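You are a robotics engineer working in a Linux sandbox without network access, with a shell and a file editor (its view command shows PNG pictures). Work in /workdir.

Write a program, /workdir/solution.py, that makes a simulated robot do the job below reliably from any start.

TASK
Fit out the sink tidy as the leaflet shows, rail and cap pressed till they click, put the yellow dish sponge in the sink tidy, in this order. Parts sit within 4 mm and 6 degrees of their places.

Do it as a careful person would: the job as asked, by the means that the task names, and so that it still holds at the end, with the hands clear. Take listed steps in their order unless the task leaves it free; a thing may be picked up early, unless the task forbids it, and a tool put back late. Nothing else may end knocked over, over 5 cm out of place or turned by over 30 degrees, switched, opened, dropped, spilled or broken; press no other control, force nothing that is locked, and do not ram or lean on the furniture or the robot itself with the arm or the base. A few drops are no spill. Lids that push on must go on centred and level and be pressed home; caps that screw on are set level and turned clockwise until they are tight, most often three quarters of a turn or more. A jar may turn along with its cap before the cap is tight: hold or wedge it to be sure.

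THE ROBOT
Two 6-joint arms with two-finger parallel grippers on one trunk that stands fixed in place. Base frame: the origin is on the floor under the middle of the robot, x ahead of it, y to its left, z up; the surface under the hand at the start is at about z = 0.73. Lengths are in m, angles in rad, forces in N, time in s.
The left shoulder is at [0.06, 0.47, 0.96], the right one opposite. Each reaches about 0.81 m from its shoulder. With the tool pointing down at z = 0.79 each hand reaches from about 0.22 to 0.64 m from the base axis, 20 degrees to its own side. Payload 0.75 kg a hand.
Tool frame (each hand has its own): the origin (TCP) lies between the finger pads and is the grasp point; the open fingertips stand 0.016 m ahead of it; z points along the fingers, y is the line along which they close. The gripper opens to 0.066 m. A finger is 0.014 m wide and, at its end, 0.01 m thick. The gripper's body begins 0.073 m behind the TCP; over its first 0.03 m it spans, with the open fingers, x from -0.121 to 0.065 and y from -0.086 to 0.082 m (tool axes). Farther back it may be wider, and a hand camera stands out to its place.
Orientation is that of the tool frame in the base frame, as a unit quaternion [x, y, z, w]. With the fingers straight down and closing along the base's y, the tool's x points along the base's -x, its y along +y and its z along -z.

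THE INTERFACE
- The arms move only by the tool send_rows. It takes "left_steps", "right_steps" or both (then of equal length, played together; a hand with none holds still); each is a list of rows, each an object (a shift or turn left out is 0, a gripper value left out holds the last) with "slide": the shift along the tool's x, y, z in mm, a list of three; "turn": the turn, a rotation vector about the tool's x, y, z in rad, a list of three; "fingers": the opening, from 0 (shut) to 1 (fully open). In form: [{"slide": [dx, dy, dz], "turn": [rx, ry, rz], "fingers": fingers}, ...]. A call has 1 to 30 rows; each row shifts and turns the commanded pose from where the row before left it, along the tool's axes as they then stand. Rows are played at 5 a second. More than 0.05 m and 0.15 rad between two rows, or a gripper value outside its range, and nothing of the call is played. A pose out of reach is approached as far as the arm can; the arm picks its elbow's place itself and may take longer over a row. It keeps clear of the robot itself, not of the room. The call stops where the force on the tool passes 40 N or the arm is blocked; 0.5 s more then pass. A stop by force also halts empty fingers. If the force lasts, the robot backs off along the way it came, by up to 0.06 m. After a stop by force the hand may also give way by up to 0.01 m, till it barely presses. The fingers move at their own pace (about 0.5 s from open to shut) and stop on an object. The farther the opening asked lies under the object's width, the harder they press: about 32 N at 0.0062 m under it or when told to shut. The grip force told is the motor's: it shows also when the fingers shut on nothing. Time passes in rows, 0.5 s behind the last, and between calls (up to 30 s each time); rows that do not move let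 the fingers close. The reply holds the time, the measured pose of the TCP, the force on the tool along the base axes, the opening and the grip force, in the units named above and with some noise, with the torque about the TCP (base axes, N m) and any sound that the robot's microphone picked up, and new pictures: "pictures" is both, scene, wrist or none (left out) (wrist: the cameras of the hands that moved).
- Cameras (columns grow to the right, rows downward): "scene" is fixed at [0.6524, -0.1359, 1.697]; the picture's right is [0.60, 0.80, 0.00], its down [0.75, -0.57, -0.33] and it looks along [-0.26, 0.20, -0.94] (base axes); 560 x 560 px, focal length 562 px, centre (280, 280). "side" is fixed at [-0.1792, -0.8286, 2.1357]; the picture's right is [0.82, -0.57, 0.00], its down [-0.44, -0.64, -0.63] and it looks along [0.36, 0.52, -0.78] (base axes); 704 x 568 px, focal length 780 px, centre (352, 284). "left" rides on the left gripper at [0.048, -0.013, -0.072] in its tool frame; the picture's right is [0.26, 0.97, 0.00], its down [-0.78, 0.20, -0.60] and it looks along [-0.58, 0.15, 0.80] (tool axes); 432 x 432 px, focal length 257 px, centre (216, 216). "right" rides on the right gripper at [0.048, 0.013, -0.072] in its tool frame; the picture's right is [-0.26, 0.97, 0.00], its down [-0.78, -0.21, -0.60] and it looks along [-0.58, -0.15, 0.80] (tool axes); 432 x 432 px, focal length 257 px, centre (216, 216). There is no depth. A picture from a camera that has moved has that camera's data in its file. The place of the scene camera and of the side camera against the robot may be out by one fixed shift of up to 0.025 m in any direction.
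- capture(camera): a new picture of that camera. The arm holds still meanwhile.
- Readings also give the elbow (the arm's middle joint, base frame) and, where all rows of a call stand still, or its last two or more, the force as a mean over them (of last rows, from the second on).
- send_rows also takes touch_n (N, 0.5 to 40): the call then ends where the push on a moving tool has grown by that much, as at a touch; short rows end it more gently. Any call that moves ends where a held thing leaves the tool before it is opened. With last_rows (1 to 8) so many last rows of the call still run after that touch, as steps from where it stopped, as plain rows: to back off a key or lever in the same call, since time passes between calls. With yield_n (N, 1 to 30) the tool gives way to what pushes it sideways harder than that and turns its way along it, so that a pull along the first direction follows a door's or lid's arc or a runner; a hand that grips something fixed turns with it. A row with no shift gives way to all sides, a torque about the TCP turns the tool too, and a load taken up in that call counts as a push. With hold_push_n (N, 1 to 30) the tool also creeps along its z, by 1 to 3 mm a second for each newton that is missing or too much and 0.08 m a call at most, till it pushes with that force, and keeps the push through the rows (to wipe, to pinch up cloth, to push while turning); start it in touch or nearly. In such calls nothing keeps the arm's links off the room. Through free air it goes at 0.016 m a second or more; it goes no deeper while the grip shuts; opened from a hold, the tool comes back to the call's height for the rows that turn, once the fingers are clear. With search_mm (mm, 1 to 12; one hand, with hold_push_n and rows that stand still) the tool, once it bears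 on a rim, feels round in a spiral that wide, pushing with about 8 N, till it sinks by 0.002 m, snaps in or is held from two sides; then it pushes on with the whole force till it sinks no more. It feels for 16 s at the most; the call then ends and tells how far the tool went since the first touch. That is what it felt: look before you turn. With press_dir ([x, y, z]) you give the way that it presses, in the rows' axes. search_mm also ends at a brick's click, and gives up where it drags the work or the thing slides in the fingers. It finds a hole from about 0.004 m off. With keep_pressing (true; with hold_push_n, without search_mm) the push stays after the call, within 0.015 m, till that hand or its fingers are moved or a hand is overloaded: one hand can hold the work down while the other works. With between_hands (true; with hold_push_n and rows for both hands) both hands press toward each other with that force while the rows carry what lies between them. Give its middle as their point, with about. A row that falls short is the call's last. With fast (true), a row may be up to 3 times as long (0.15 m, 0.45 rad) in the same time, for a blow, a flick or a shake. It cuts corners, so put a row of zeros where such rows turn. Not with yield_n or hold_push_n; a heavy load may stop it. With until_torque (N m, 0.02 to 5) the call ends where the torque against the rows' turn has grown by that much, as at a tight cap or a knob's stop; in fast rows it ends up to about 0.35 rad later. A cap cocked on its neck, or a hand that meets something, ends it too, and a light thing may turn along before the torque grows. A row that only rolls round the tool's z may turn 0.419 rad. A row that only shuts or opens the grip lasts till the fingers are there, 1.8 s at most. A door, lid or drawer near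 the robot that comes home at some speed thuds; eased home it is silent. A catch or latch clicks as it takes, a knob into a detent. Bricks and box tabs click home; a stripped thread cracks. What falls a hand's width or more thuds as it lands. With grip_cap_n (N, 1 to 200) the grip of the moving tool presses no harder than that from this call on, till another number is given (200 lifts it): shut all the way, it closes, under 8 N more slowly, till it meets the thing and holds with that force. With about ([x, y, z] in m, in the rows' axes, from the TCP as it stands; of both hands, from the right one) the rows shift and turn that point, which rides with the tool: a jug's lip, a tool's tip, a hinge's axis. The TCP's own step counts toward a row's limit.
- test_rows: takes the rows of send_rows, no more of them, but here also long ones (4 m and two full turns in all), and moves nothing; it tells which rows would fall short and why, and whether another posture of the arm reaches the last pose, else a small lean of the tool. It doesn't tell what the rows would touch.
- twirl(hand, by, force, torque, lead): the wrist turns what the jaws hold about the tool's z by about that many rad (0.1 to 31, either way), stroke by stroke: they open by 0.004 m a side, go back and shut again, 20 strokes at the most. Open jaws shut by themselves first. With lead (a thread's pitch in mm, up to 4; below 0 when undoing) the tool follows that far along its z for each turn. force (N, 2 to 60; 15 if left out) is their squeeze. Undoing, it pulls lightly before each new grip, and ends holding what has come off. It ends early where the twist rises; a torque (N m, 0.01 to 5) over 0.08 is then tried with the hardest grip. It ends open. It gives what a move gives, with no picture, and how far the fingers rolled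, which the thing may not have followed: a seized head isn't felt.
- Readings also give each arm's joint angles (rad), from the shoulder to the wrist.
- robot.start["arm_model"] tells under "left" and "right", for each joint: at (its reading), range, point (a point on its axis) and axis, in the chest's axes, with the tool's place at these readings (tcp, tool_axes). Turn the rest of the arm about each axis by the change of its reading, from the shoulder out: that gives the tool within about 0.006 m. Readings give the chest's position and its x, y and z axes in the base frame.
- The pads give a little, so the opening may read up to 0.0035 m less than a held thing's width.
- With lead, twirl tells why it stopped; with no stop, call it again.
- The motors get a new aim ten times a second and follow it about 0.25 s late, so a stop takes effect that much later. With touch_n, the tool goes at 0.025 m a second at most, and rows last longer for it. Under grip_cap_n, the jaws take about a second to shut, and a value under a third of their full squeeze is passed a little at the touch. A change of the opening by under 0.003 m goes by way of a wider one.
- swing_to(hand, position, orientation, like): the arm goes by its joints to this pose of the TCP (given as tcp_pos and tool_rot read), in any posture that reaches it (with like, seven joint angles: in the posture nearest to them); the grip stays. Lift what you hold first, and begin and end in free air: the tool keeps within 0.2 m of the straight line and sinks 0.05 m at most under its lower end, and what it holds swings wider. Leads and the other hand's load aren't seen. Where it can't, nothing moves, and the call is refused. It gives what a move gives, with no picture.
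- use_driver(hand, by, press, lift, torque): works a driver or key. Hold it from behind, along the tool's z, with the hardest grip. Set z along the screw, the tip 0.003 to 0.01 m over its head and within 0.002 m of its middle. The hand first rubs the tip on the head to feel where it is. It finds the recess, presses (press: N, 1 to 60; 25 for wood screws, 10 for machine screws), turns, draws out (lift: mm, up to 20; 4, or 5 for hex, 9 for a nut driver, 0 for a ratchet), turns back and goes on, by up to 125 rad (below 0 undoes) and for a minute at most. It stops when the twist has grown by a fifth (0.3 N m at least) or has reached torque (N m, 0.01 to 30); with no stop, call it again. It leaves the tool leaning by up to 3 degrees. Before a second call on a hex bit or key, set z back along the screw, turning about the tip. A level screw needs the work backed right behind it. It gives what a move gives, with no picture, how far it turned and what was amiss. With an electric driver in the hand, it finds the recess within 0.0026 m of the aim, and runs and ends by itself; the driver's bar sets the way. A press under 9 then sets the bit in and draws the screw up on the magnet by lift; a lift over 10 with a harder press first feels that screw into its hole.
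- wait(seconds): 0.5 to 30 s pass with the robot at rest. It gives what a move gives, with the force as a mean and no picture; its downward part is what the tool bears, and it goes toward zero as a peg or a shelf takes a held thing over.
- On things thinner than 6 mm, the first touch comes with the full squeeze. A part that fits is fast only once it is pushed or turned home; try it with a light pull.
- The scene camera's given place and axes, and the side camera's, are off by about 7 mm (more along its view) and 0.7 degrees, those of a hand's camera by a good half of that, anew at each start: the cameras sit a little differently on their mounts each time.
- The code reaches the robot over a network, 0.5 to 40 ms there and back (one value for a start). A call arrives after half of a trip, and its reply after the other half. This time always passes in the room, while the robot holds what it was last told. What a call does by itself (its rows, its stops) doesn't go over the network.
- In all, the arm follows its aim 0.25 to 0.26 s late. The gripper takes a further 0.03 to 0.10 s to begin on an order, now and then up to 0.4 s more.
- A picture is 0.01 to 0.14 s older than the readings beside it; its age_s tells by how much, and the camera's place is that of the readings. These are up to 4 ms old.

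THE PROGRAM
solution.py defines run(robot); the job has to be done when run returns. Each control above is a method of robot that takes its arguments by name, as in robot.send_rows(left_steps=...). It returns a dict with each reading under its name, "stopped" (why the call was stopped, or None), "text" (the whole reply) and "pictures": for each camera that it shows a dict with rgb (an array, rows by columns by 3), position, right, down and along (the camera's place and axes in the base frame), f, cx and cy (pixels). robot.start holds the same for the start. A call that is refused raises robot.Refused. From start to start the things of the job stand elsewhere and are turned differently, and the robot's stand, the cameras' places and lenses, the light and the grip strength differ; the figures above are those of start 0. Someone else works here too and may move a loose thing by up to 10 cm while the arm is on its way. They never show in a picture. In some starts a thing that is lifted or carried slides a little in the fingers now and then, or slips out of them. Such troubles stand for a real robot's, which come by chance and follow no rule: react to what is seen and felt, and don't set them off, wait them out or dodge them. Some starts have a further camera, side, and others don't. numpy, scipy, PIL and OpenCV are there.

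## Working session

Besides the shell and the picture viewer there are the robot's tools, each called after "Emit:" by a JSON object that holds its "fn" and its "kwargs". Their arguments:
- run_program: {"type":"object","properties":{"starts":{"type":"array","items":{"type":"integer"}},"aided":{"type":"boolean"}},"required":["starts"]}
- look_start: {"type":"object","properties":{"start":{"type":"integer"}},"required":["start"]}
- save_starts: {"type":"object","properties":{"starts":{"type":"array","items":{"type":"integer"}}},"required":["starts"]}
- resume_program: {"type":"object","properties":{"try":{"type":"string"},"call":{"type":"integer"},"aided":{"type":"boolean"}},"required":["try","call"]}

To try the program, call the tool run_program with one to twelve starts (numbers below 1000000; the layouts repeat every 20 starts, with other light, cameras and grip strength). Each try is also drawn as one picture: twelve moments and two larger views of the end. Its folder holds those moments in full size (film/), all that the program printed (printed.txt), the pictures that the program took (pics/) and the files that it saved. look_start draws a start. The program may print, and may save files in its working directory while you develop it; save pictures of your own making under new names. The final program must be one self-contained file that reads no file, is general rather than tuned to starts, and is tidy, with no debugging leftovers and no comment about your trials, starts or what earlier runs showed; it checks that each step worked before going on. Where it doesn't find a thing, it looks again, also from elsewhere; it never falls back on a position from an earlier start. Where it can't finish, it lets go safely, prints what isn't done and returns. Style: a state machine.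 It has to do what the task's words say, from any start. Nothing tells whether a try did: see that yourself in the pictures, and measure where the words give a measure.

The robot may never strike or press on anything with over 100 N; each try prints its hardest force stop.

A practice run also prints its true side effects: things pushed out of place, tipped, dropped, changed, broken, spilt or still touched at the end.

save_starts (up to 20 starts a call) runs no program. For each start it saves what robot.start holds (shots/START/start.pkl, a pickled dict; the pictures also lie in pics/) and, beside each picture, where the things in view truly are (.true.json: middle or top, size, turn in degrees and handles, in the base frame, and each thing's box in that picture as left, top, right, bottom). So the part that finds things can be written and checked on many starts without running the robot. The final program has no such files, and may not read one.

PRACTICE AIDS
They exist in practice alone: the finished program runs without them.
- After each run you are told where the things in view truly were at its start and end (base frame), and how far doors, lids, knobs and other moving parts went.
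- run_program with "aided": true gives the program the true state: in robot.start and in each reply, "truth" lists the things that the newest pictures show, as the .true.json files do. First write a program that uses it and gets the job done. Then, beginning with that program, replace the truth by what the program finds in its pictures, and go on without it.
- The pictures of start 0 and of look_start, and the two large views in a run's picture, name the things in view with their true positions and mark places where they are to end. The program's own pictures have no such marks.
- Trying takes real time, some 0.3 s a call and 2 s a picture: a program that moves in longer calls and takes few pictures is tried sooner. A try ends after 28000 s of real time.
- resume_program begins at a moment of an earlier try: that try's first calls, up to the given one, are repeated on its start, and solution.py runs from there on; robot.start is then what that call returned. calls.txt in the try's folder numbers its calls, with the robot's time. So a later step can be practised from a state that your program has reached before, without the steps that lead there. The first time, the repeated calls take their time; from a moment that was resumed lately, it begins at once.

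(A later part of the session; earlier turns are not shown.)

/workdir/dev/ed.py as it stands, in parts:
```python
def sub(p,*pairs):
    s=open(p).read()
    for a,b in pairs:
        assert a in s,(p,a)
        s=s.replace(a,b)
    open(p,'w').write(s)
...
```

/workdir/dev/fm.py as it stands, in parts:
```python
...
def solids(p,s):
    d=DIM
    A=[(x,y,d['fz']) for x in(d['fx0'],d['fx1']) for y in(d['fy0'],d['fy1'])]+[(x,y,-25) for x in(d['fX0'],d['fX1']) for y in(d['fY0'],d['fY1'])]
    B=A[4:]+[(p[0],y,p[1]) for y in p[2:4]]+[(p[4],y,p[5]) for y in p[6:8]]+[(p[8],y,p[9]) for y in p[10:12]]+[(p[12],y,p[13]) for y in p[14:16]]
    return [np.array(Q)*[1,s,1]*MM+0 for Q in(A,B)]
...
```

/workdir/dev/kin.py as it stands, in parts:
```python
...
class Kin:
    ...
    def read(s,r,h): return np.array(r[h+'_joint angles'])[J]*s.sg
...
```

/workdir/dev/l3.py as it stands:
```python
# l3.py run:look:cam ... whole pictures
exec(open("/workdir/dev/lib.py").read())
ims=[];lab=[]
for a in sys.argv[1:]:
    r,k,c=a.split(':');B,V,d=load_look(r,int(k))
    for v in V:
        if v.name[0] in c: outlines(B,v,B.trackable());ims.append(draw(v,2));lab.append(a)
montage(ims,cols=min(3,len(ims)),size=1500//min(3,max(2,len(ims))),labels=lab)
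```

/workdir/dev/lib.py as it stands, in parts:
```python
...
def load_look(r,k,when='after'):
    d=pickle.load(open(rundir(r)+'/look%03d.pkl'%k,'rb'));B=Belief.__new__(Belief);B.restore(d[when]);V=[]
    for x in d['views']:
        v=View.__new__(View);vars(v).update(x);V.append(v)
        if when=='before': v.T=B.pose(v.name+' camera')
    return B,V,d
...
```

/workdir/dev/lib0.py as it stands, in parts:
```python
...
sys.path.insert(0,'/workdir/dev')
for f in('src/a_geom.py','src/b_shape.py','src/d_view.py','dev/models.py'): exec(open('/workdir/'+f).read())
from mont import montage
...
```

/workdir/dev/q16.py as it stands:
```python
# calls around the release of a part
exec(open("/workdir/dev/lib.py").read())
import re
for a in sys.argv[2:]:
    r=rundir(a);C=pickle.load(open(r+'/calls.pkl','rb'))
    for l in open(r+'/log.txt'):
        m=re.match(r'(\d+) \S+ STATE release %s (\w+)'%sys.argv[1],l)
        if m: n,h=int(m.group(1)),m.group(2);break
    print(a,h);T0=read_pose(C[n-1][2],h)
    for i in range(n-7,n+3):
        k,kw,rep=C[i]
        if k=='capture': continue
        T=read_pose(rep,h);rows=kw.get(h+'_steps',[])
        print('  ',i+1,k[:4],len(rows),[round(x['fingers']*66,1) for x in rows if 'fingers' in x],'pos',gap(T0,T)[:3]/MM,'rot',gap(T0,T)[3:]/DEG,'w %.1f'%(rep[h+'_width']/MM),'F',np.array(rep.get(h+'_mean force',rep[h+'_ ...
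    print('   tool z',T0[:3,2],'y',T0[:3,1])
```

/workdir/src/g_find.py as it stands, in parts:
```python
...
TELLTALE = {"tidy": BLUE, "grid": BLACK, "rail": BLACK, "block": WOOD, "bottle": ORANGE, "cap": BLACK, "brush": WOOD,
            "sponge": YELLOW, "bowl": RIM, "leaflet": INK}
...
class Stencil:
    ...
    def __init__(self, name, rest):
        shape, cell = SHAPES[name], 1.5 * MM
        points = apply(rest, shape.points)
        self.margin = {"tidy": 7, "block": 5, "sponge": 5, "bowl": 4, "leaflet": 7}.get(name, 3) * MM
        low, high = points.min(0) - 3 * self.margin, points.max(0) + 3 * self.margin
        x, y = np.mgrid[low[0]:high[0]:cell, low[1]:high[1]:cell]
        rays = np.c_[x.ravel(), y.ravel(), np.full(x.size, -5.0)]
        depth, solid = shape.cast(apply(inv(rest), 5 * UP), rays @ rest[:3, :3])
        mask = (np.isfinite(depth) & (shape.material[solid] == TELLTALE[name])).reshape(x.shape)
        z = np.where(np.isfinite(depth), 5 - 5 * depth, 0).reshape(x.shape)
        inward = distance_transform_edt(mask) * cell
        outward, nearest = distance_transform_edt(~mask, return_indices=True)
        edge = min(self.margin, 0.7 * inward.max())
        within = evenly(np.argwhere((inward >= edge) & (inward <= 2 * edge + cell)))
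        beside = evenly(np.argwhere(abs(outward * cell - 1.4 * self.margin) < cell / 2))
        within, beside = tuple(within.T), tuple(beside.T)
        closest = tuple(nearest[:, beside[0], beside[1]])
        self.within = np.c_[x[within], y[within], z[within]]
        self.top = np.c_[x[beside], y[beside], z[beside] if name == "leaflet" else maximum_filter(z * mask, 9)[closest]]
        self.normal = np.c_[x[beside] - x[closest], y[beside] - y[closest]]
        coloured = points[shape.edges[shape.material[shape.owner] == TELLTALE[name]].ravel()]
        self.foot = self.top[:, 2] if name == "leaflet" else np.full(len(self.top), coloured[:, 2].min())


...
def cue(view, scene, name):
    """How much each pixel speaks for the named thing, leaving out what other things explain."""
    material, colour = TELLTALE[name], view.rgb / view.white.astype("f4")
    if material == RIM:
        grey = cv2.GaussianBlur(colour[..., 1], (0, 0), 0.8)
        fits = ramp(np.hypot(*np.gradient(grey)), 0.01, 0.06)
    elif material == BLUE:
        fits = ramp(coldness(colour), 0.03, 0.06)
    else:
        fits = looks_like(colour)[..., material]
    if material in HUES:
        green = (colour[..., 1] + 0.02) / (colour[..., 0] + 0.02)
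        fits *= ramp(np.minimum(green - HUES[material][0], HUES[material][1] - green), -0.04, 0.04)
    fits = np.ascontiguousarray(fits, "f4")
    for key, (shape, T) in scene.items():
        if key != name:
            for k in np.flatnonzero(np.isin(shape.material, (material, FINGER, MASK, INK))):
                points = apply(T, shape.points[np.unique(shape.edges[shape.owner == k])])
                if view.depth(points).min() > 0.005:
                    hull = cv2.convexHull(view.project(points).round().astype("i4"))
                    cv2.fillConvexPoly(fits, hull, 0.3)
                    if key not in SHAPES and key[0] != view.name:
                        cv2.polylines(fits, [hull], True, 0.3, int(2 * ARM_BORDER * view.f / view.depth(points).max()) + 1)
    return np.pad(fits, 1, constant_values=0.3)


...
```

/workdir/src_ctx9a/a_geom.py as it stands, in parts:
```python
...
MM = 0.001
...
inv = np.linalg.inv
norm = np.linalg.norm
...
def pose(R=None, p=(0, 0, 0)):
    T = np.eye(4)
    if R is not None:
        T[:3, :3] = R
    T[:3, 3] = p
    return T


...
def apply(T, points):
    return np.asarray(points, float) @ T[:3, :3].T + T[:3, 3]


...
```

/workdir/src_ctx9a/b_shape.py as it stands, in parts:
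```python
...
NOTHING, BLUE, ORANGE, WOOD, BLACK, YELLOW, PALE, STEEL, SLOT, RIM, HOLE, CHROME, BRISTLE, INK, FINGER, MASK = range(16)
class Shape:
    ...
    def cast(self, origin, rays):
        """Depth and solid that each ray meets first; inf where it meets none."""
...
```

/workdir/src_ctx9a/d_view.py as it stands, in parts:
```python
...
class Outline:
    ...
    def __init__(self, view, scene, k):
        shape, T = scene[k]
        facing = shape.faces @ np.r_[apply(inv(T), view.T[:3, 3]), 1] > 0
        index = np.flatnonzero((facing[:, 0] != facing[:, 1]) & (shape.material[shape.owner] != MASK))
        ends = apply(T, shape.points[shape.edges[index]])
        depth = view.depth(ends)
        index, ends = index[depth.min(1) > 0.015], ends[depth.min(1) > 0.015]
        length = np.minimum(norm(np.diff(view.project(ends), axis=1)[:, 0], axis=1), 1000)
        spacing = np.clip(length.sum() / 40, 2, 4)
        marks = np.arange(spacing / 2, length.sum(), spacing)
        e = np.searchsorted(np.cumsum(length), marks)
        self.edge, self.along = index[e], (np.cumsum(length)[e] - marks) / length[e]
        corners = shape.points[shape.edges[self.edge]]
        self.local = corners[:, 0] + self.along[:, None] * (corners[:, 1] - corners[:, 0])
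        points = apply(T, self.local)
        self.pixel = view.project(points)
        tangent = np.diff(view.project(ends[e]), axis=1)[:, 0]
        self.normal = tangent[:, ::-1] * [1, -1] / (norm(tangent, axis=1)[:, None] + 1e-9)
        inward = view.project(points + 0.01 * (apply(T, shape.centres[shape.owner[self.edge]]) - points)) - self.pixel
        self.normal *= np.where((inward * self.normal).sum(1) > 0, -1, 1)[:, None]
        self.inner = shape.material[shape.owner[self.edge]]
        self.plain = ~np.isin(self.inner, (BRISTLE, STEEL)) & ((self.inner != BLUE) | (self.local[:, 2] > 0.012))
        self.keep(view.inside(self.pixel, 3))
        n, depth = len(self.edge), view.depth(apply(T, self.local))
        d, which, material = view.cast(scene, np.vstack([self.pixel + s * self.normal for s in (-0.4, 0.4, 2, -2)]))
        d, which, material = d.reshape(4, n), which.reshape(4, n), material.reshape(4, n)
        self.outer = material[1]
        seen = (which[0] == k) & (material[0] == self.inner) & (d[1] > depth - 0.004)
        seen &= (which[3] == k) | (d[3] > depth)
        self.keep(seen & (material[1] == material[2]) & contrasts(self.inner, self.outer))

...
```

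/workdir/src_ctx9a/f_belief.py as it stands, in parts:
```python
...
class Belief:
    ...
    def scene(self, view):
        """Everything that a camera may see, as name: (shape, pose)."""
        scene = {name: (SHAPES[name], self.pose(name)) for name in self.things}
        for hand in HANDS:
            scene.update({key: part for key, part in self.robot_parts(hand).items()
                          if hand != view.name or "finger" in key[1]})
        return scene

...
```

View /workdir/v/m.png

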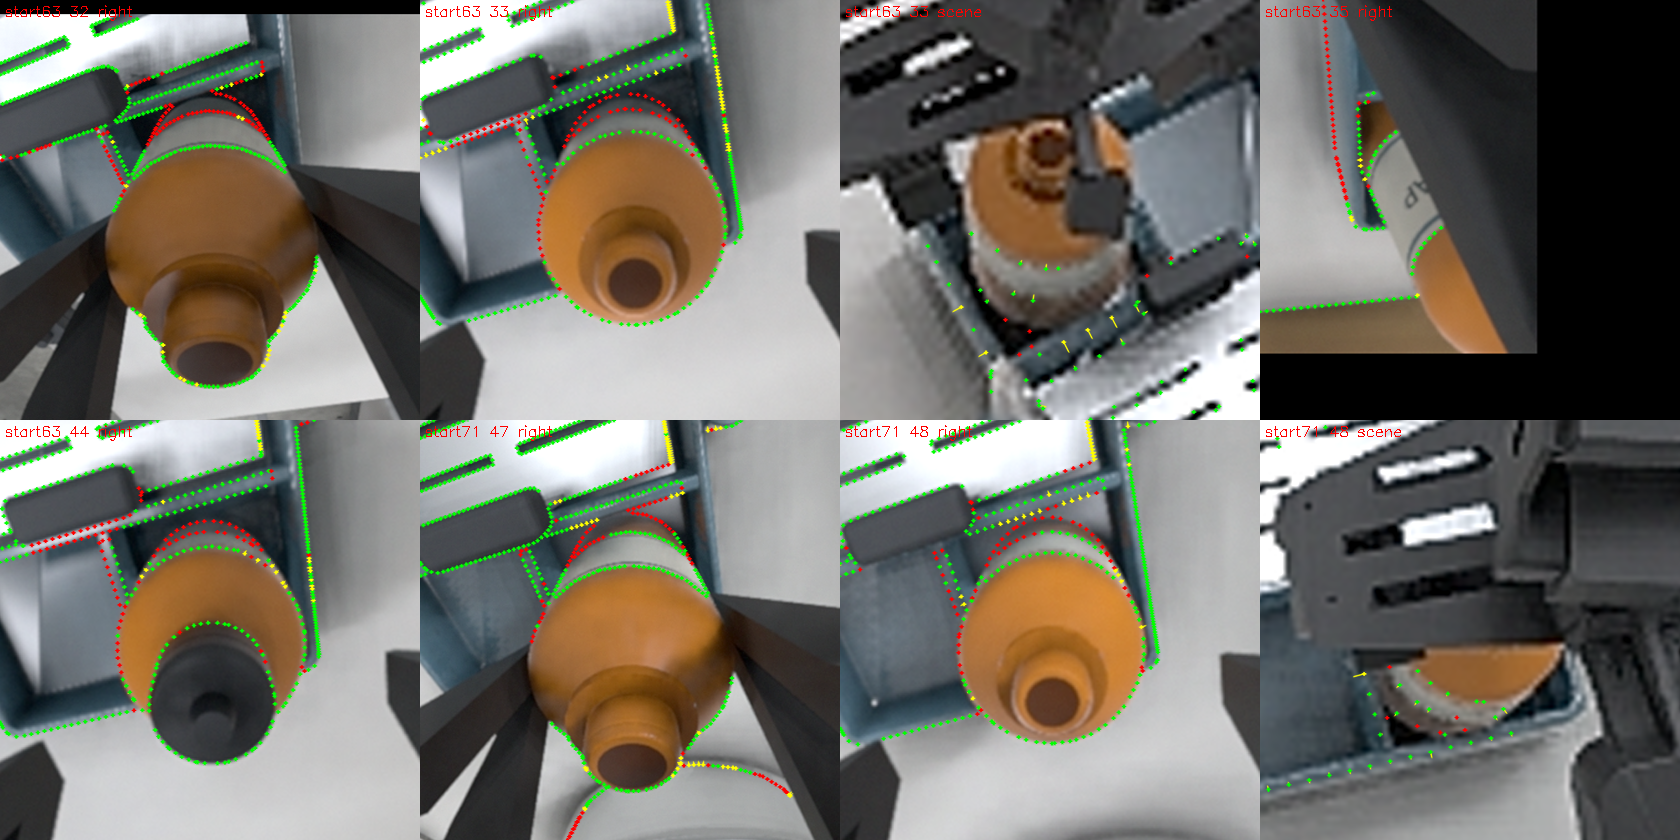

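```bash
cd /workdir && sed -i "s/T0=read_pose(C\[n-1\]\[2\],h)/T0=read_pose([c for c in C[:n] if c[0]!='capture'][-1][2],h)/" dev/q16.py && ./py dev/q16.py bottle 026_start63 026_start71 023_start43 023_start53 026_start65; ./lg 026_start63 164 196 | grep -v look#
```

```text
026_start63 right
   181 send 8 [] pos [ 0.9 -0.9  0.8] rot [ 0.08  0.24 -0.16] w 50.3 F [-6.4 -5.5 -0.3] 
   182 send 4 [] pos [-0.1  0.7  0.9] rot [ 0.08  0.24 -0.16] w 50.3 F [ 4.4  1.1 -2.5] 
   183 send 4 [] pos [-0.2  0.7  0.9] rot [ 0.08  0.41 -0.16] w 50.3 F [ 4.7  4.6 -3.8] 
   184 send 5 [] pos [ 0.1  0.1 -0.1] rot [ 0.  0. -0.] w 50.3 F [ 7.8  5.4 -4.7] 
   185 wait 0 [] pos [0. 0. 0.] rot [ 0.  0. -0.] w 50.3 F [ 7.36  5.14 -5.56] 
   187 send 1 [66.0] pos [-1.7 -1.4  0.4] rot [-0.33  0.48 -0.  ] w 66.1 F [-2.55 -1.59 -0.31] 
   188 send 13 [] pos [-1.5 -0.7 72.8] rot [-0.33  0.16 -0.16] w 66.1 F [ 0.41 -0.73 -4.54] 
   189 wait 0 [] pos [-1.4 -0.4 73.1] rot [-0.33  0.16 -0.16] w 66.1 F [ 0.51 -0.49 -4.61] 
   tool z [ 0.01 -0.01 -1.  ] y [1.   0.03 0.01]
026_start71 right
   248 wait 0 [] pos [-1.9 -1.  -1.9] rot [ 0.24 -0.1  -0.57] w 49.5 F [ 7.13 12.33 -1.1 ] 
   250 send 5 [] pos [-0.5  1.4  2.6] rot [ 0.54 -0.3  -0.57] w 49.5 F [ -7.2 -12.4   0.5] 
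   251 send 7 [] pos [-2.1 -1.5 -2.2] rot [-0.16  0.02 -0.  ] w 49.5 F [-4.  -5.9  0.8] 
   252 send 6 [] pos [-0.2  0.   0. ] rot [-0. -0.  0.] w 49.5 F [ -6.8 -12.2  -0.2] 
   253 wait 0 [] pos [0. 0. 0.] rot [-0. -0.  0.] w 49.5 F [ -7.26 -11.76  -0.23] 
   255 send 1 [66.0] pos [0.6 0.8 0.1] rot [ 0.23 -0.1  -0.16] w 65.6 F [-2.8  -4.1  -0.05] 
   256 send 14 [] pos [-1.  -1.7 67.8] rot [-0.31  0.19  0.  ] w 65.6 F [ 0.22  1.6  -4.27] 
   257 wait 0 [] pos [-0.9 -1.6 68.2] rot [-0.31  0.19  0.  ] w 65.6 F [ 0.34  1.97 -4.25] 
   tool z [ 0.01  0.02 -1.  ] y [-0.98  0.2  -0.  ]
023_start43 right
   294 send 9 [] pos [ 0.7  1.5 32.9] rot [ 0.38 -0.27  0.05] w 50.2 F [-0.2  1.   1.1] 
   295 wait 0 [] pos [ 0.7  1.3 32.7] rot [ 0.35 -0.31 -0.01] w 50.2 F [-0.21  0.33  1.46] 
   297 send 10 [] pos [ 0.4  0.1 22.2] rot [ 0.47 -0.4  -0.06] w 50.2 F [-1.2 -0.5  2.1] 
   298 send 16 [] pos [-0.2 -0.1  0. ] rot [-0.  0.  0.] w 50.2 F [-6.7 -7.3  4.8] 
   299 wait 0 [] pos [0. 0. 0.] rot [-0.  0.  0.] w 50.2 F [-7.33 -6.86  4.42] 
   301 send 1 [66.0] pos [0. 0. 0.] rot [-0.1  -0.06  0.11] w 66.2 F [ 0.61  0.77 -0.02] 
   302 send 15 [] pos [-15.1  46.4  52.6] rot [ 0.26 -0.48 -0.4 ] w 66.2 F [-6.34 -9.72  1.23] 
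   303 wait 0 [] pos [-15.   46.6  52.6] rot [ 0.26 -0.48 -0.4 ] w 66.2 F [-6.42 -9.38  1.06] 
   tool z [ 0.21 -0.66 -0.72] y [-0.95 -0.31  0.01]
023_start53 right
   253 send 9 [] pos [ 0.2  0.5 13.2] rot [ 0.08 -0.09  0.16] w 50.9 F [-0.7  0.   2.4] 
   254 wait 0 [] pos [ 0.1  0.4 13. ] rot [-0.09 -0.09  0.06] w 50.9 F [-1.04  0.    1.69] 
   256 send 10 [] pos [0.8 0.3 2.3] rot [ 0.09 -0.24 -0.02] w 50.9 F [0.2 0.7 2. ] 
   257 send 4 [] pos [0.1 0.  0.2] rot [ 0.  0. -0.] w 50.9 F [-1.9 -0.8  1.5] 
   258 wait 0 [] pos [0. 0. 0.] rot [ 0.  0. -0.] w 50.9 F [-1.41 -0.47  1.59] 
   260 send 1 [66.0] pos [-0.6  0.2 -0.4] rot [0.14 0.16 0.1 ] w 66.1 F [-3.88 -2.71  2.57] 
   261 send 14 [] pos [ -1.2 -18.5  70.1] rot [ 0.18 -0.13 -0.17] w 66.1 F [ 7.8   6.72 -3.81] 
   262 wait 0 [] pos [ -1.2 -18.7  70.2] rot [ 0.18 -0.13 -0.17] w 66.1 F [ 7.47  6.92 -3.73] 
   tool z [ 0.07  0.22 -0.97] y [-0.99 -0.1  -0.09]
026_start65 right
   205 send 9 [] pos [-0.3 -1.4 31.5] rot [-0.15  0.05 -0.01] w 49.8 F [1.  1.9 1.3] 
   206 wait 0 [] pos [-0.4 -1.5 31.2] rot [-0.15  0.05 -0.01] w 49.8 F [1.27 1.33 1.45] 
   208 send 10 [] pos [-0.1 -1.  21. ] rot [-0.15  0.05 -0.01] w 49.8 F [-0.2  0.1  1.1] 
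   209 send 16 [] pos [0.2 0.1 0.3] rot [-0. -0.  0.] w 49.8 F [1.3 1.2 2. ] 
   210 wait 0 [] pos [0. 0. 0.] rot [-0. -0.  0.] w 49.8 F [0.67 0.87 1.67] 
   212 send 1 [66.0] pos [ 0.1  0.4 -0.7] rot [ 0.11 -0.22  0.03] w 65.7 F [2.59 2.82 2.11] 
   213 send 14 [] pos [-13.6 -16.6  67.4] rot [ 0.56 -0.38  0.06] w 65.7 F [ 8.87 10.57 -1.41] 
   214 wait 0 [] pos [-13.7 -16.7  67.5] rot [ 0.56 -0.38  0.06] w 65.7 F [ 8.6  10.38 -1.62] 
   tool z [ 0.21  0.28 -0.94] y [-0.79  0.61  0.01]
164   support tidy 96/86 block 55/100 rail 48/95 sponge 32/100 grid 39/94 bottle 192/85 brush 14/100 cap 21/100
164 STATE carry bottle right
168   support tidy 309/54 block 67/100 rail 48/95 sponge 32/100 grid 99/86 bottle 201/85 brush 14/100
168   support tidy 63/95 block 55/100 rail 48/95 sponge 32/100 grid 34/94 bottle 8/87 brush 14/100
168   support tidy 242/52 block 12/100 grid 64/84 bottle 194/85
168   loose hands 0.70 0.67
168   refind tidy 0 244 0.50
168   refind tidy 0.12 225 0.60
168 STATE aim bottle right
171   arrive [-1.7 -0.8 -1.0] [-0.349 0.213 0.295]
174   arrive [0.350 -0.701 0.331] [0.061 -0.024 -0.190]
176   support tidy 184/50 grid 68/79 bottle 196/84
176   loose hands 0.70 0.73
176   refind tidy 0 185 0.51
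176   refind tidy 0.12 188 0.50
176 aimed [0.2 -0.5 34.8 0.1 0.0 0.0] doubt 0.33
176 STATE insert bottle right
177 sink 22.00 [0.9 -0.3 21.8 0.1 0.0 0.0]
178 sink 2.00 [1.0 -0.2 2.4 0.1 0.0 0.0]
178 STATE judge bottle right
180   support tidy 94/53 grid 62/80 bottle 191/68
180   loose hands 0.67 0.68
180   refind tidy 0 94 0.53
180   refind tidy 0.12 95 0.66
180    seen [2.4 0.9 2.2 0.9 -0.1 -0.0]
180 STATE centre bottle right
181 centre [0.8 -0.7 2.1 0.1 0.0 -0.1]
182 centre [-0.2 0.9 2.2 0.1 0.0 -0.1]
183 centre [-0.5 0.9 2.2 0.1 0.2 -0.1]
184 centre [0.3 0.2 1.2 0.0 -0.2 0.1]
184 STATE judge bottle right
186   support tidy 93/60 grid 85/70 bottle 193/66
186   loose hands 0.66 0.66
186   refind tidy 0 92 0.60
186   refind tidy 0.12 93 0.61
186    seen [-0.1 0.4 1.2 0.3 -0.3 0.9]
186 STATE release bottle right
188 STATE check bottle right
191   support tidy 360/75 block 84/100 rail 46/97 sponge 32/100 grid 92/79 bottle 135/52 brush 14/100
191   support tidy 64/89 block 55/100 rail 48/97 sponge 32/100 grid 40/87 bottle 11/81 brush 14/100
191   support tidy 294/76 block 29/100 grid 52/75 bottle 127/51
191   loose hands 0.71 0.71
191   refind bottle 0 126 0.52
191   refind bottle 0.12 124 0.55
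191 RESULT bottle True [-2.1 -1.0 0.7 1.2 -0.2 1.5]
191 STATE choose bottle right
194   support tidy 81/87 block 55/100 rail 46/97 sponge 32/100 grid 40/87 bottle 29/89 brush 14/100 cap 21/100
196 direct cap 1.13 right
196 STATE approach cap right
```

```bash
cd /workdir && ./py dev/l3.py 026_start63:30:r 026_start63:32:r; cat > dev/q17.py <<'E'
# lowest supports of the tidy and bottle per run
import sys,glob,re
for r in [d for a in sys.argv[1:] for d in sorted(glob.glob('runs/%s*'%a))]:
    t=open(r+'/log.txt').read()
    print(r[5:].replace('_start',':'),{n:c for n in 'tidy grid rail bottle cap brush sponge block'.split() if (c:=len(re.findall('refind %s 0 '%n,t)))},end='; ')
E
python3 dev/q17.py 022 023 026
```

```text
022:10 {'tidy': 1, 'rail': 2, 'sponge': 5}; 022:14 {'tidy': 1, 'grid': 2, 'rail': 1, 'bottle': 19, 'brush': 4, 'sponge': 4}; 022:17 {'bottle': 16}; 022:19 {'tidy': 1, 'brush': 2}; 022:22 {'tidy': 1, 'grid': 1, 'rail': 4, 'bottle': 7, 'cap': 1, 'brush': 2, 'sponge': 5}; 022:25 {'tidy': 1, 'grid': 3, 'sponge': 4}; 022:29 {'sponge': 5, 'block': 1}; 022:30 {'brush': 1, 'sponge': 5}; 022:31 {'rail': 3, 'bottle': 7, 'cap': 6, 'brush': 6, 'sponge': 5}; 022:32 {'tidy': 2, 'grid': 3, 'bottle': 22, 'cap': 1, 'brush': 3, 'sponge': 5}; 022:33 {'brush': 2, 'sponge': 5, 'block': 1}; 022:34 {'tidy': 1, 'grid': 1, 'rail': 32}; 023:40 {'grid': 1, 'bottle': 1, 'cap': 3, 'brush': 5, 'sponge': 4}; 023:41 {'bottle': 1, 'cap': 4, 'sponge': 5}; 023:42 {'tidy': 1, 'grid': 1, 'cap': 2, 'sponge': 6}; 023:43 {'tidy': 4, 'grid': 1, 'bottle': 23, 'cap': 6, 'brush': 1, 'sponge': 2}; 023:44 {'rail': 1, 'bottle': 1, 'cap': 1, 'brush': 1, 'sponge': 5}; 023:45 {'bottle': 2, 'cap': 6, 'sponge': 13}; 023:46 {'rail': 10, 'bottle': 1, 'brush': 2, 'sponge': 11}; 023:47 {'tidy': 1, 'grid':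 2, 'rail': 1, 'bottle': 1, 'cap': 1, 'sponge': 4}; 023:48 {'tidy': 1, 'rail': 2, 'bottle': 1, 'cap': 2, 'sponge': 13, 'block': 1}; 023:49 {'tidy': 1, 'bottle': 18, 'cap': 1, 'brush': 1, 'sponge': 11}; 023:51 {'tidy': 1, 'grid': 1, 'bottle': 2, 'sponge': 17}; 023:53 {'bottle': 1, 'brush': 1, 'sponge': 6, 'block': 1}; 026:60 {'tidy': 6, 'brush': 3, 'sponge': 4}; 026:61 {'tidy': 1, 'bottle': 2, 'sponge': 5}; 026:62 {'tidy': 1, 'sponge': 4}; 026:63 {'tidy': 6, 'grid': 3, 'rail': 1, 'bottle': 7, 'cap': 2, 'sponge': 5}; 026:64 {'bottle': 3, 'brush': 2, 'sponge': 5}; 026:65 {'grid': 2, 'bottle': 2, 'cap': 1, 'sponge': 3}; 026:66 {'grid': 2, 'bottle': 2, 'sponge': 4}; 026:67 {'tidy': 1, 'rail': 1, 'bottle': 4, 'sponge': 4}; 026:68 {'bottle': 1, 'cap': 30, 'sponge': 1, 'block': 2}; 026:69 {'sponge': 6}; 026:70 {'tidy': 2, 'bottle': 1, 'sponge': 4}; 026:71 {'grid': 3, 'rail': 1, 'bottle': 6, 'cap': 3, 'brush': 1, 'sponge': 6}; 
```

View /workdir/v/m.png

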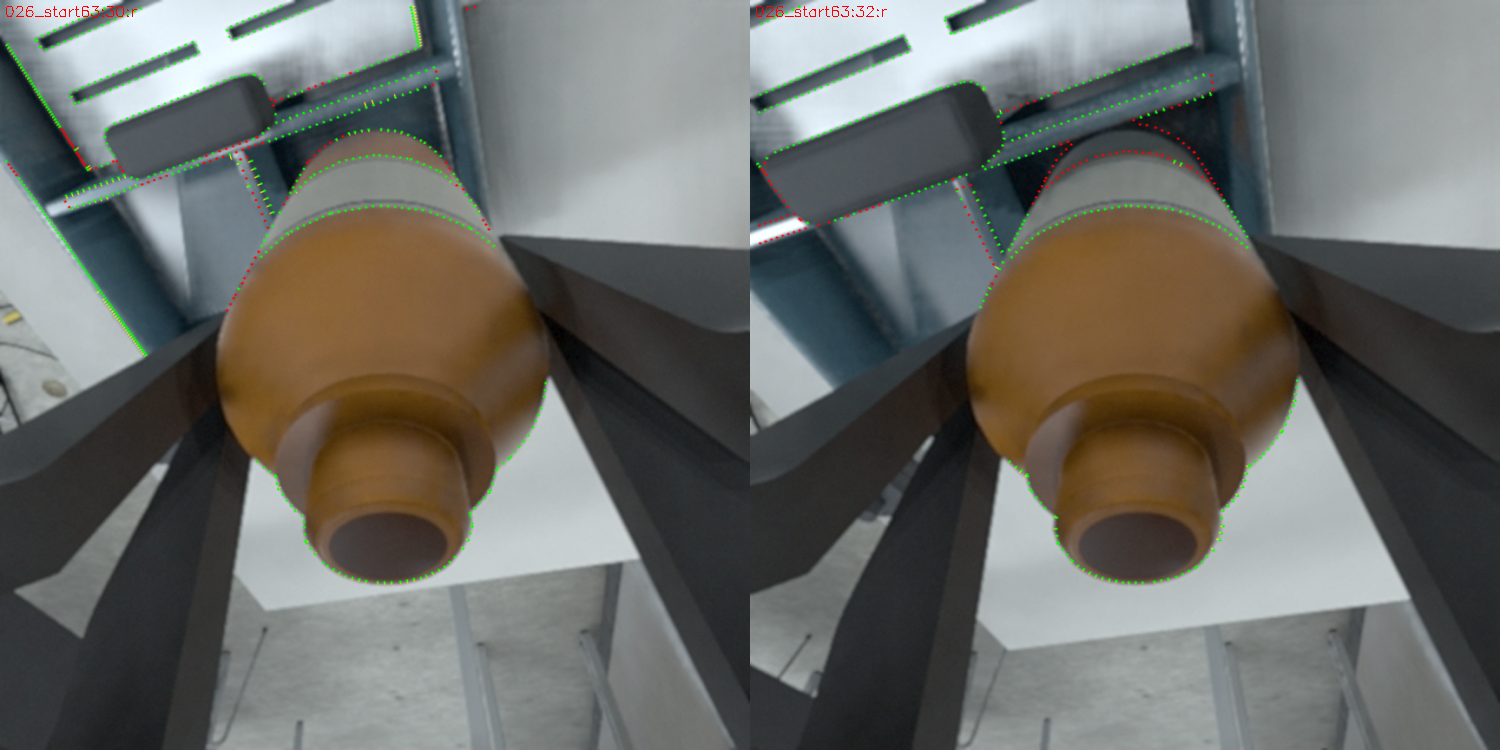

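```bash
cd /workdir && cat > dev/q18.py <<'E'
exec(open("/workdir/dev/lib.py").read())
B,V,d=load_look('026_start63',30);v=V[0];sc=B.scene(v);keys=list(sc)
for x in range(264,290,2):
    dd,w,m=v.cast(list(sc.values()),np.array([[x,60.]]));print(x,dd,keys[w[0]] if w[0]>=0 else None,m)
print(apply(inv(B.pose('tidy')),v.T[:3,3])/MM)
E
./py dev/q18.py; cat src/b_shape.py
```

```text
264 [0.12] tidy [1]
266 [0.12] tidy [1]
268 [0.12] tidy [1]
270 [0.12] tidy [1]
272 [0.12] tidy [1]
274 [inf] None [0]
276 [inf] None [0]
278 [inf] None [0]
280 [inf] None [0]
282 [inf] None [0]
284 [inf] None [0]
286 [inf] None [0]
288 [inf] None [0]
[ 53.14  42.38 174.05]
# ---------------------------------------------------------------- shapes

NOTHING, BLUE, ORANGE, WOOD, BLACK, YELLOW, PALE, STEEL, SLOT, RIM, HOLE, CHROME, BRISTLE, INK, FINGER, MASK = range(16)


class Shape:
    """A rigid union of convex solids, each given as (material, corner points)."""

    def __init__(self, solids):
        self.solids = [points for _, points in solids]
        self.points = np.vstack(self.solids)
        self.material = np.array([m for m, _ in solids])
        planes, first, edges, faces, owner, count = [], [], [], [], [], 0
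        for k, (_, points) in enumerate(solids):
            hull = ConvexHull(points)
            first.append(sum(map(len, planes)))
            planes.append(np.unique(hull.equations.round(6), axis=0))
            for i, j in np.argwhere(hull.neighbors > np.arange(len(hull.neighbors))[:, None]):
                a, b = hull.equations[i], hull.equations[hull.neighbors[i, j]]
                if a[:3] @ b[:3] < 0.99999:
                    edges.append(np.delete(hull.simplices[i], j) + count)
                    faces.append((a, b))
                    owner.append(k)
            count += len(points)
        self.planes, self.first = np.vstack(planes), np.array(first)
        self.edges, self.faces, self.owner = np.array(edges), np.array(faces), np.array(owner)
        self.centres = np.array([np.mean(p, axis=0) for _, p in solids])
        self.middle = (self.points.min(0) + self.points.max(0)) / 2
        self.radius = norm(self.points - self.middle, axis=1).max()

    @cached_property
    def dots(self):
        """Points all over the surface."""
        spacing, dots = np.clip(self.radius / 18, 0.005, 0.015), []
        for corners in self.solids:
            for a, b, c in corners[ConvexHull(corners).simplices]:
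                n = 1 + int(max(norm(b - a), norm(c - a)) / spacing)
                u, v = np.triu_indices(n + 1)
                dots.append(a + np.outer(u, b - a) / n + np.outer(n - v, c - a) / n)
        dots = np.vstack(dots)
        return dots[np.unique((dots / spacing).round(), axis=0, return_index=True)[1]]

    def cast(self, origin, rays):
        """Depth and solid that each ray meets first; inf where it meets none."""
        depth, solid = np.full(len(rays), np.inf), np.zeros(len(rays), int)
        near = norm(np.cross(rays, self.middle - origin), axis=1) < self.radius * norm(rays, axis=1)
        if near.any():
            slope = self.planes[:, :3].astype("f4") @ rays[near].T.astype("f4") + np.float32(1e-12)
            t = -(self.planes @ np.r_[origin, 1]).astype("f4")[:, None] / slope
            enter = np.maximum.reduceat(np.where(slope < 0, t, -9), self.first)
            leave = np.minimum.reduceat(np.where(slope > 0, t, 9), self.first)
            enter = np.where((enter < leave) & (enter > 0), enter, np.inf)
            depth[near], solid[near] = enter.min(0), enter.argmin(0)
        return depth, solid

    def distance(self, points):
        """A lower bound of each point's distance from the shape, below zero inside."""
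        return np.maximum.reduceat(self.planes[:, :3] @ points.T + self.planes[:, 3:], self.first).min(0)


def box(x0, x1, y0, y1, z0, z1):
    return MM * np.array([(x, y, z) for x in (x0, x1) for y in (y0, y1) for z in (z0, z1)], float)


def disc(r, z, x=0.0, y=0.0, n=24):
    a = np.arange(n) * 2 * np.pi / n
    r = r * (1 + 3.3 / n ** 2)
    return MM * np.c_[x + r * np.cos(a), y + r * np.sin(a), np.full(n, z)]


def turned(profile, x=0.0, y=0.0, n=24):
    """A convex solid of revolution from (radius, height) pairs."""
    return np.vstack([disc(r, z, x, y, n) for r, z in profile])


def rounded(hx, hy, r, z, x=0.0, y=0.0):
    a = np.array([k * 90 + j * 30 for k in range(4) for j in range(4)]) * DEG
    sx, sy = np.repeat([1, -1, -1, 1], 4), np.repeat([1, 1, -1, -1], 4)
    return MM * np.c_[x + sx * (hx - r) + r * np.cos(a), y + sy * (hy - r) + r * np.sin(a), np.full(16, z)]


def rod(a, b, r, n=16):
    a, b = np.array(a, float) * MM, np.array(b, float) * MM
    u = (b - a) / norm(b - a)
    circle = disc(r, 0, n=n) @ np.array([np.cross([0, 1, 0], u), [0, 1, 0], u])
    return np.vstack([a + circle, b + circle])
```

```bash
cd /workdir && grep -n "\.edges\|\.edge\b\|\.along" src/*.py && python3 - <<'E'
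exec(open('dev/ed.py').read())
sub('src/b_shape.py',('''        planes, first, edges, faces, owner, count = [], [], [], [], [], 0
''','''        planes, first, pieces = [], [], []
'''),('''                if a[:3] @ b[:3] < 0.99999:
                    edges.append(np.delete(hull.simplices[i], j) + count)
                    faces.append((a, b))
                    owner.append(k)
            count += len(points)
''','''                if a[:3] @ b[:3] < 0.99999:
                    start, end = points[np.delete(hull.simplices[i], j)]
                    marks = np.linspace(start, end, 2 + int(norm(end - start) / LONGEST_EDGE))
                    pieces += [(edge, (a, b), k) for edge in zip(marks, marks[1:])]
'''),('''        self.edges, self.faces, self.owner = np.array(edges), np.array(faces), np.array(owner)
''','''        self.edges, self.faces, self.owner = map(np.array, zip(*pieces))
'''),('''FINGER, MASK = range(16)
''','''FINGER, MASK = range(16)
LONGEST_EDGE = 0.05
'''))
sub('src/d_view.py',('ends = apply(T, shape.points[shape.edges[index]])','ends = apply(T, shape.edges[index])'),
('''        self.edge, self.along = index[e], (np.cumsum(length)[e] - marks) / length[e]
        corners = shape.points[shape.edges[self.edge]]
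        self.local = corners[:, 0] + self.along[:, None] * (corners[:, 1] - corners[:, 0])
''','''        corners, owner, along = shape.edges[index[e]], shape.owner[index[e]], (np.cumsum(length)[e] - marks) / length[e]
        self.local = corners[:, 0] + along[:, None] * (corners[:, 1] - corners[:, 0])
'''),('shape.centres[shape.owner[self.edge]]','shape.centres[owner]'),('shape.material[shape.owner[self.edge]]','shape.material[owner]'),
('n, depth = len(self.edge),','n, depth = len(self.local),'))
sub('src/g_find.py',('''        coloured = points[shape.edges[shape.material[shape.owner] == TELLTALE[name]].ravel()]
''','''        coloured = apply(rest, shape.edges[shape.material[shape.owner] == TELLTALE[name]])
'''),('coloured[:, 2].min()','coloured[..., 2].min()'),('points = apply(T, shape.points[np.unique(shape.edges[shape.owner == k])])','points = apply(T, shape.solids[k])'))
E
cat src/a_geom.py | sed -n 1,60p; ./py dev/l3.py 026_start63:30:r 026_start63:32:r
```

```text
src/b_shape.py:26:        self.edges, self.faces, self.owner = np.array(edges), np.array(faces), np.array(owner)
src/d_view.py:87:        ends = apply(T, shape.points[shape.edges[index]])
src/d_view.py:94:        self.edge, self.along = index[e], (np.cumsum(length)[e] - marks) / length[e]
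src/d_view.py:95:        corners = shape.points[shape.edges[self.edge]]
src/d_view.py:96:        self.local = corners[:, 0] + self.along[:, None] * (corners[:, 1] - corners[:, 0])
src/d_view.py:101:        inward = view.project(points + 0.01 * (apply(T, shape.centres[shape.owner[self.edge]]) - points)) - self.pixel
src/d_view.py:103:        self.inner = shape.material[shape.owner[self.edge]]
src/d_view.py:106:        n, depth = len(self.edge), view.depth(apply(T, self.local))
src/g_find.py:50:        coloured = points[shape.edges[shape.material[shape.owner] == TELLTALE[name]].ravel()]
src/g_find.py:75:                points = apply(T, shape.points[np.unique(shape.edges[shape.owner == k])])
from collections import Counter
from copy import deepcopy
from dataclasses import dataclass, replace
from functools import cached_property, lru_cache
from itertools import product

import cv2
import numpy as np
from scipy.ndimage import distance_transform_edt, map_coordinates, maximum_filter
from scipy.spatial import ConvexHull
from scipy.spatial.transform import Rotation

DEG = np.pi / 180
MM = 0.001
TABLE_Z = 0.73
UP = np.array([0.0, 0.0, 1.0])
HANDS = ("left", "right")
inv = np.linalg.inv
norm = np.linalg.norm


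# ---------------------------------------------------------------- poses

def rot(v):
    return cv2.Rodrigues(np.asarray(v, float))[0]


def rotvec(T):
    return Rotation.from_matrix(T[:3, :3]).as_rotvec()


def pose(R=None, p=(0, 0, 0)):
    T = np.eye(4)
    if R is not None:
        T[:3, :3] = R
    T[:3, 3] = p
    return T


def shift(x, y=None, z=None):
    return pose(None, x if y is None else (x, y, z))


def rx(a):
    c, s = np.cos(a), np.sin(a)
    return np.array([[1, 0, 0], [0, c, -s], [0, s, c]])


def ry(a):
    c, s = np.cos(a), np.sin(a)
    return np.array([[c, 0, s], [0, 1, 0], [-s, 0, c]])


def rz(a):
    c, s = np.cos(a), np.sin(a)
    return np.array([[c, -s, 0], [s, c, 0], [0, 0, 1]])


def on_table(x, y, yaw=0.0):
    return pose(rz(yaw), (x, y, TABLE_Z))
```

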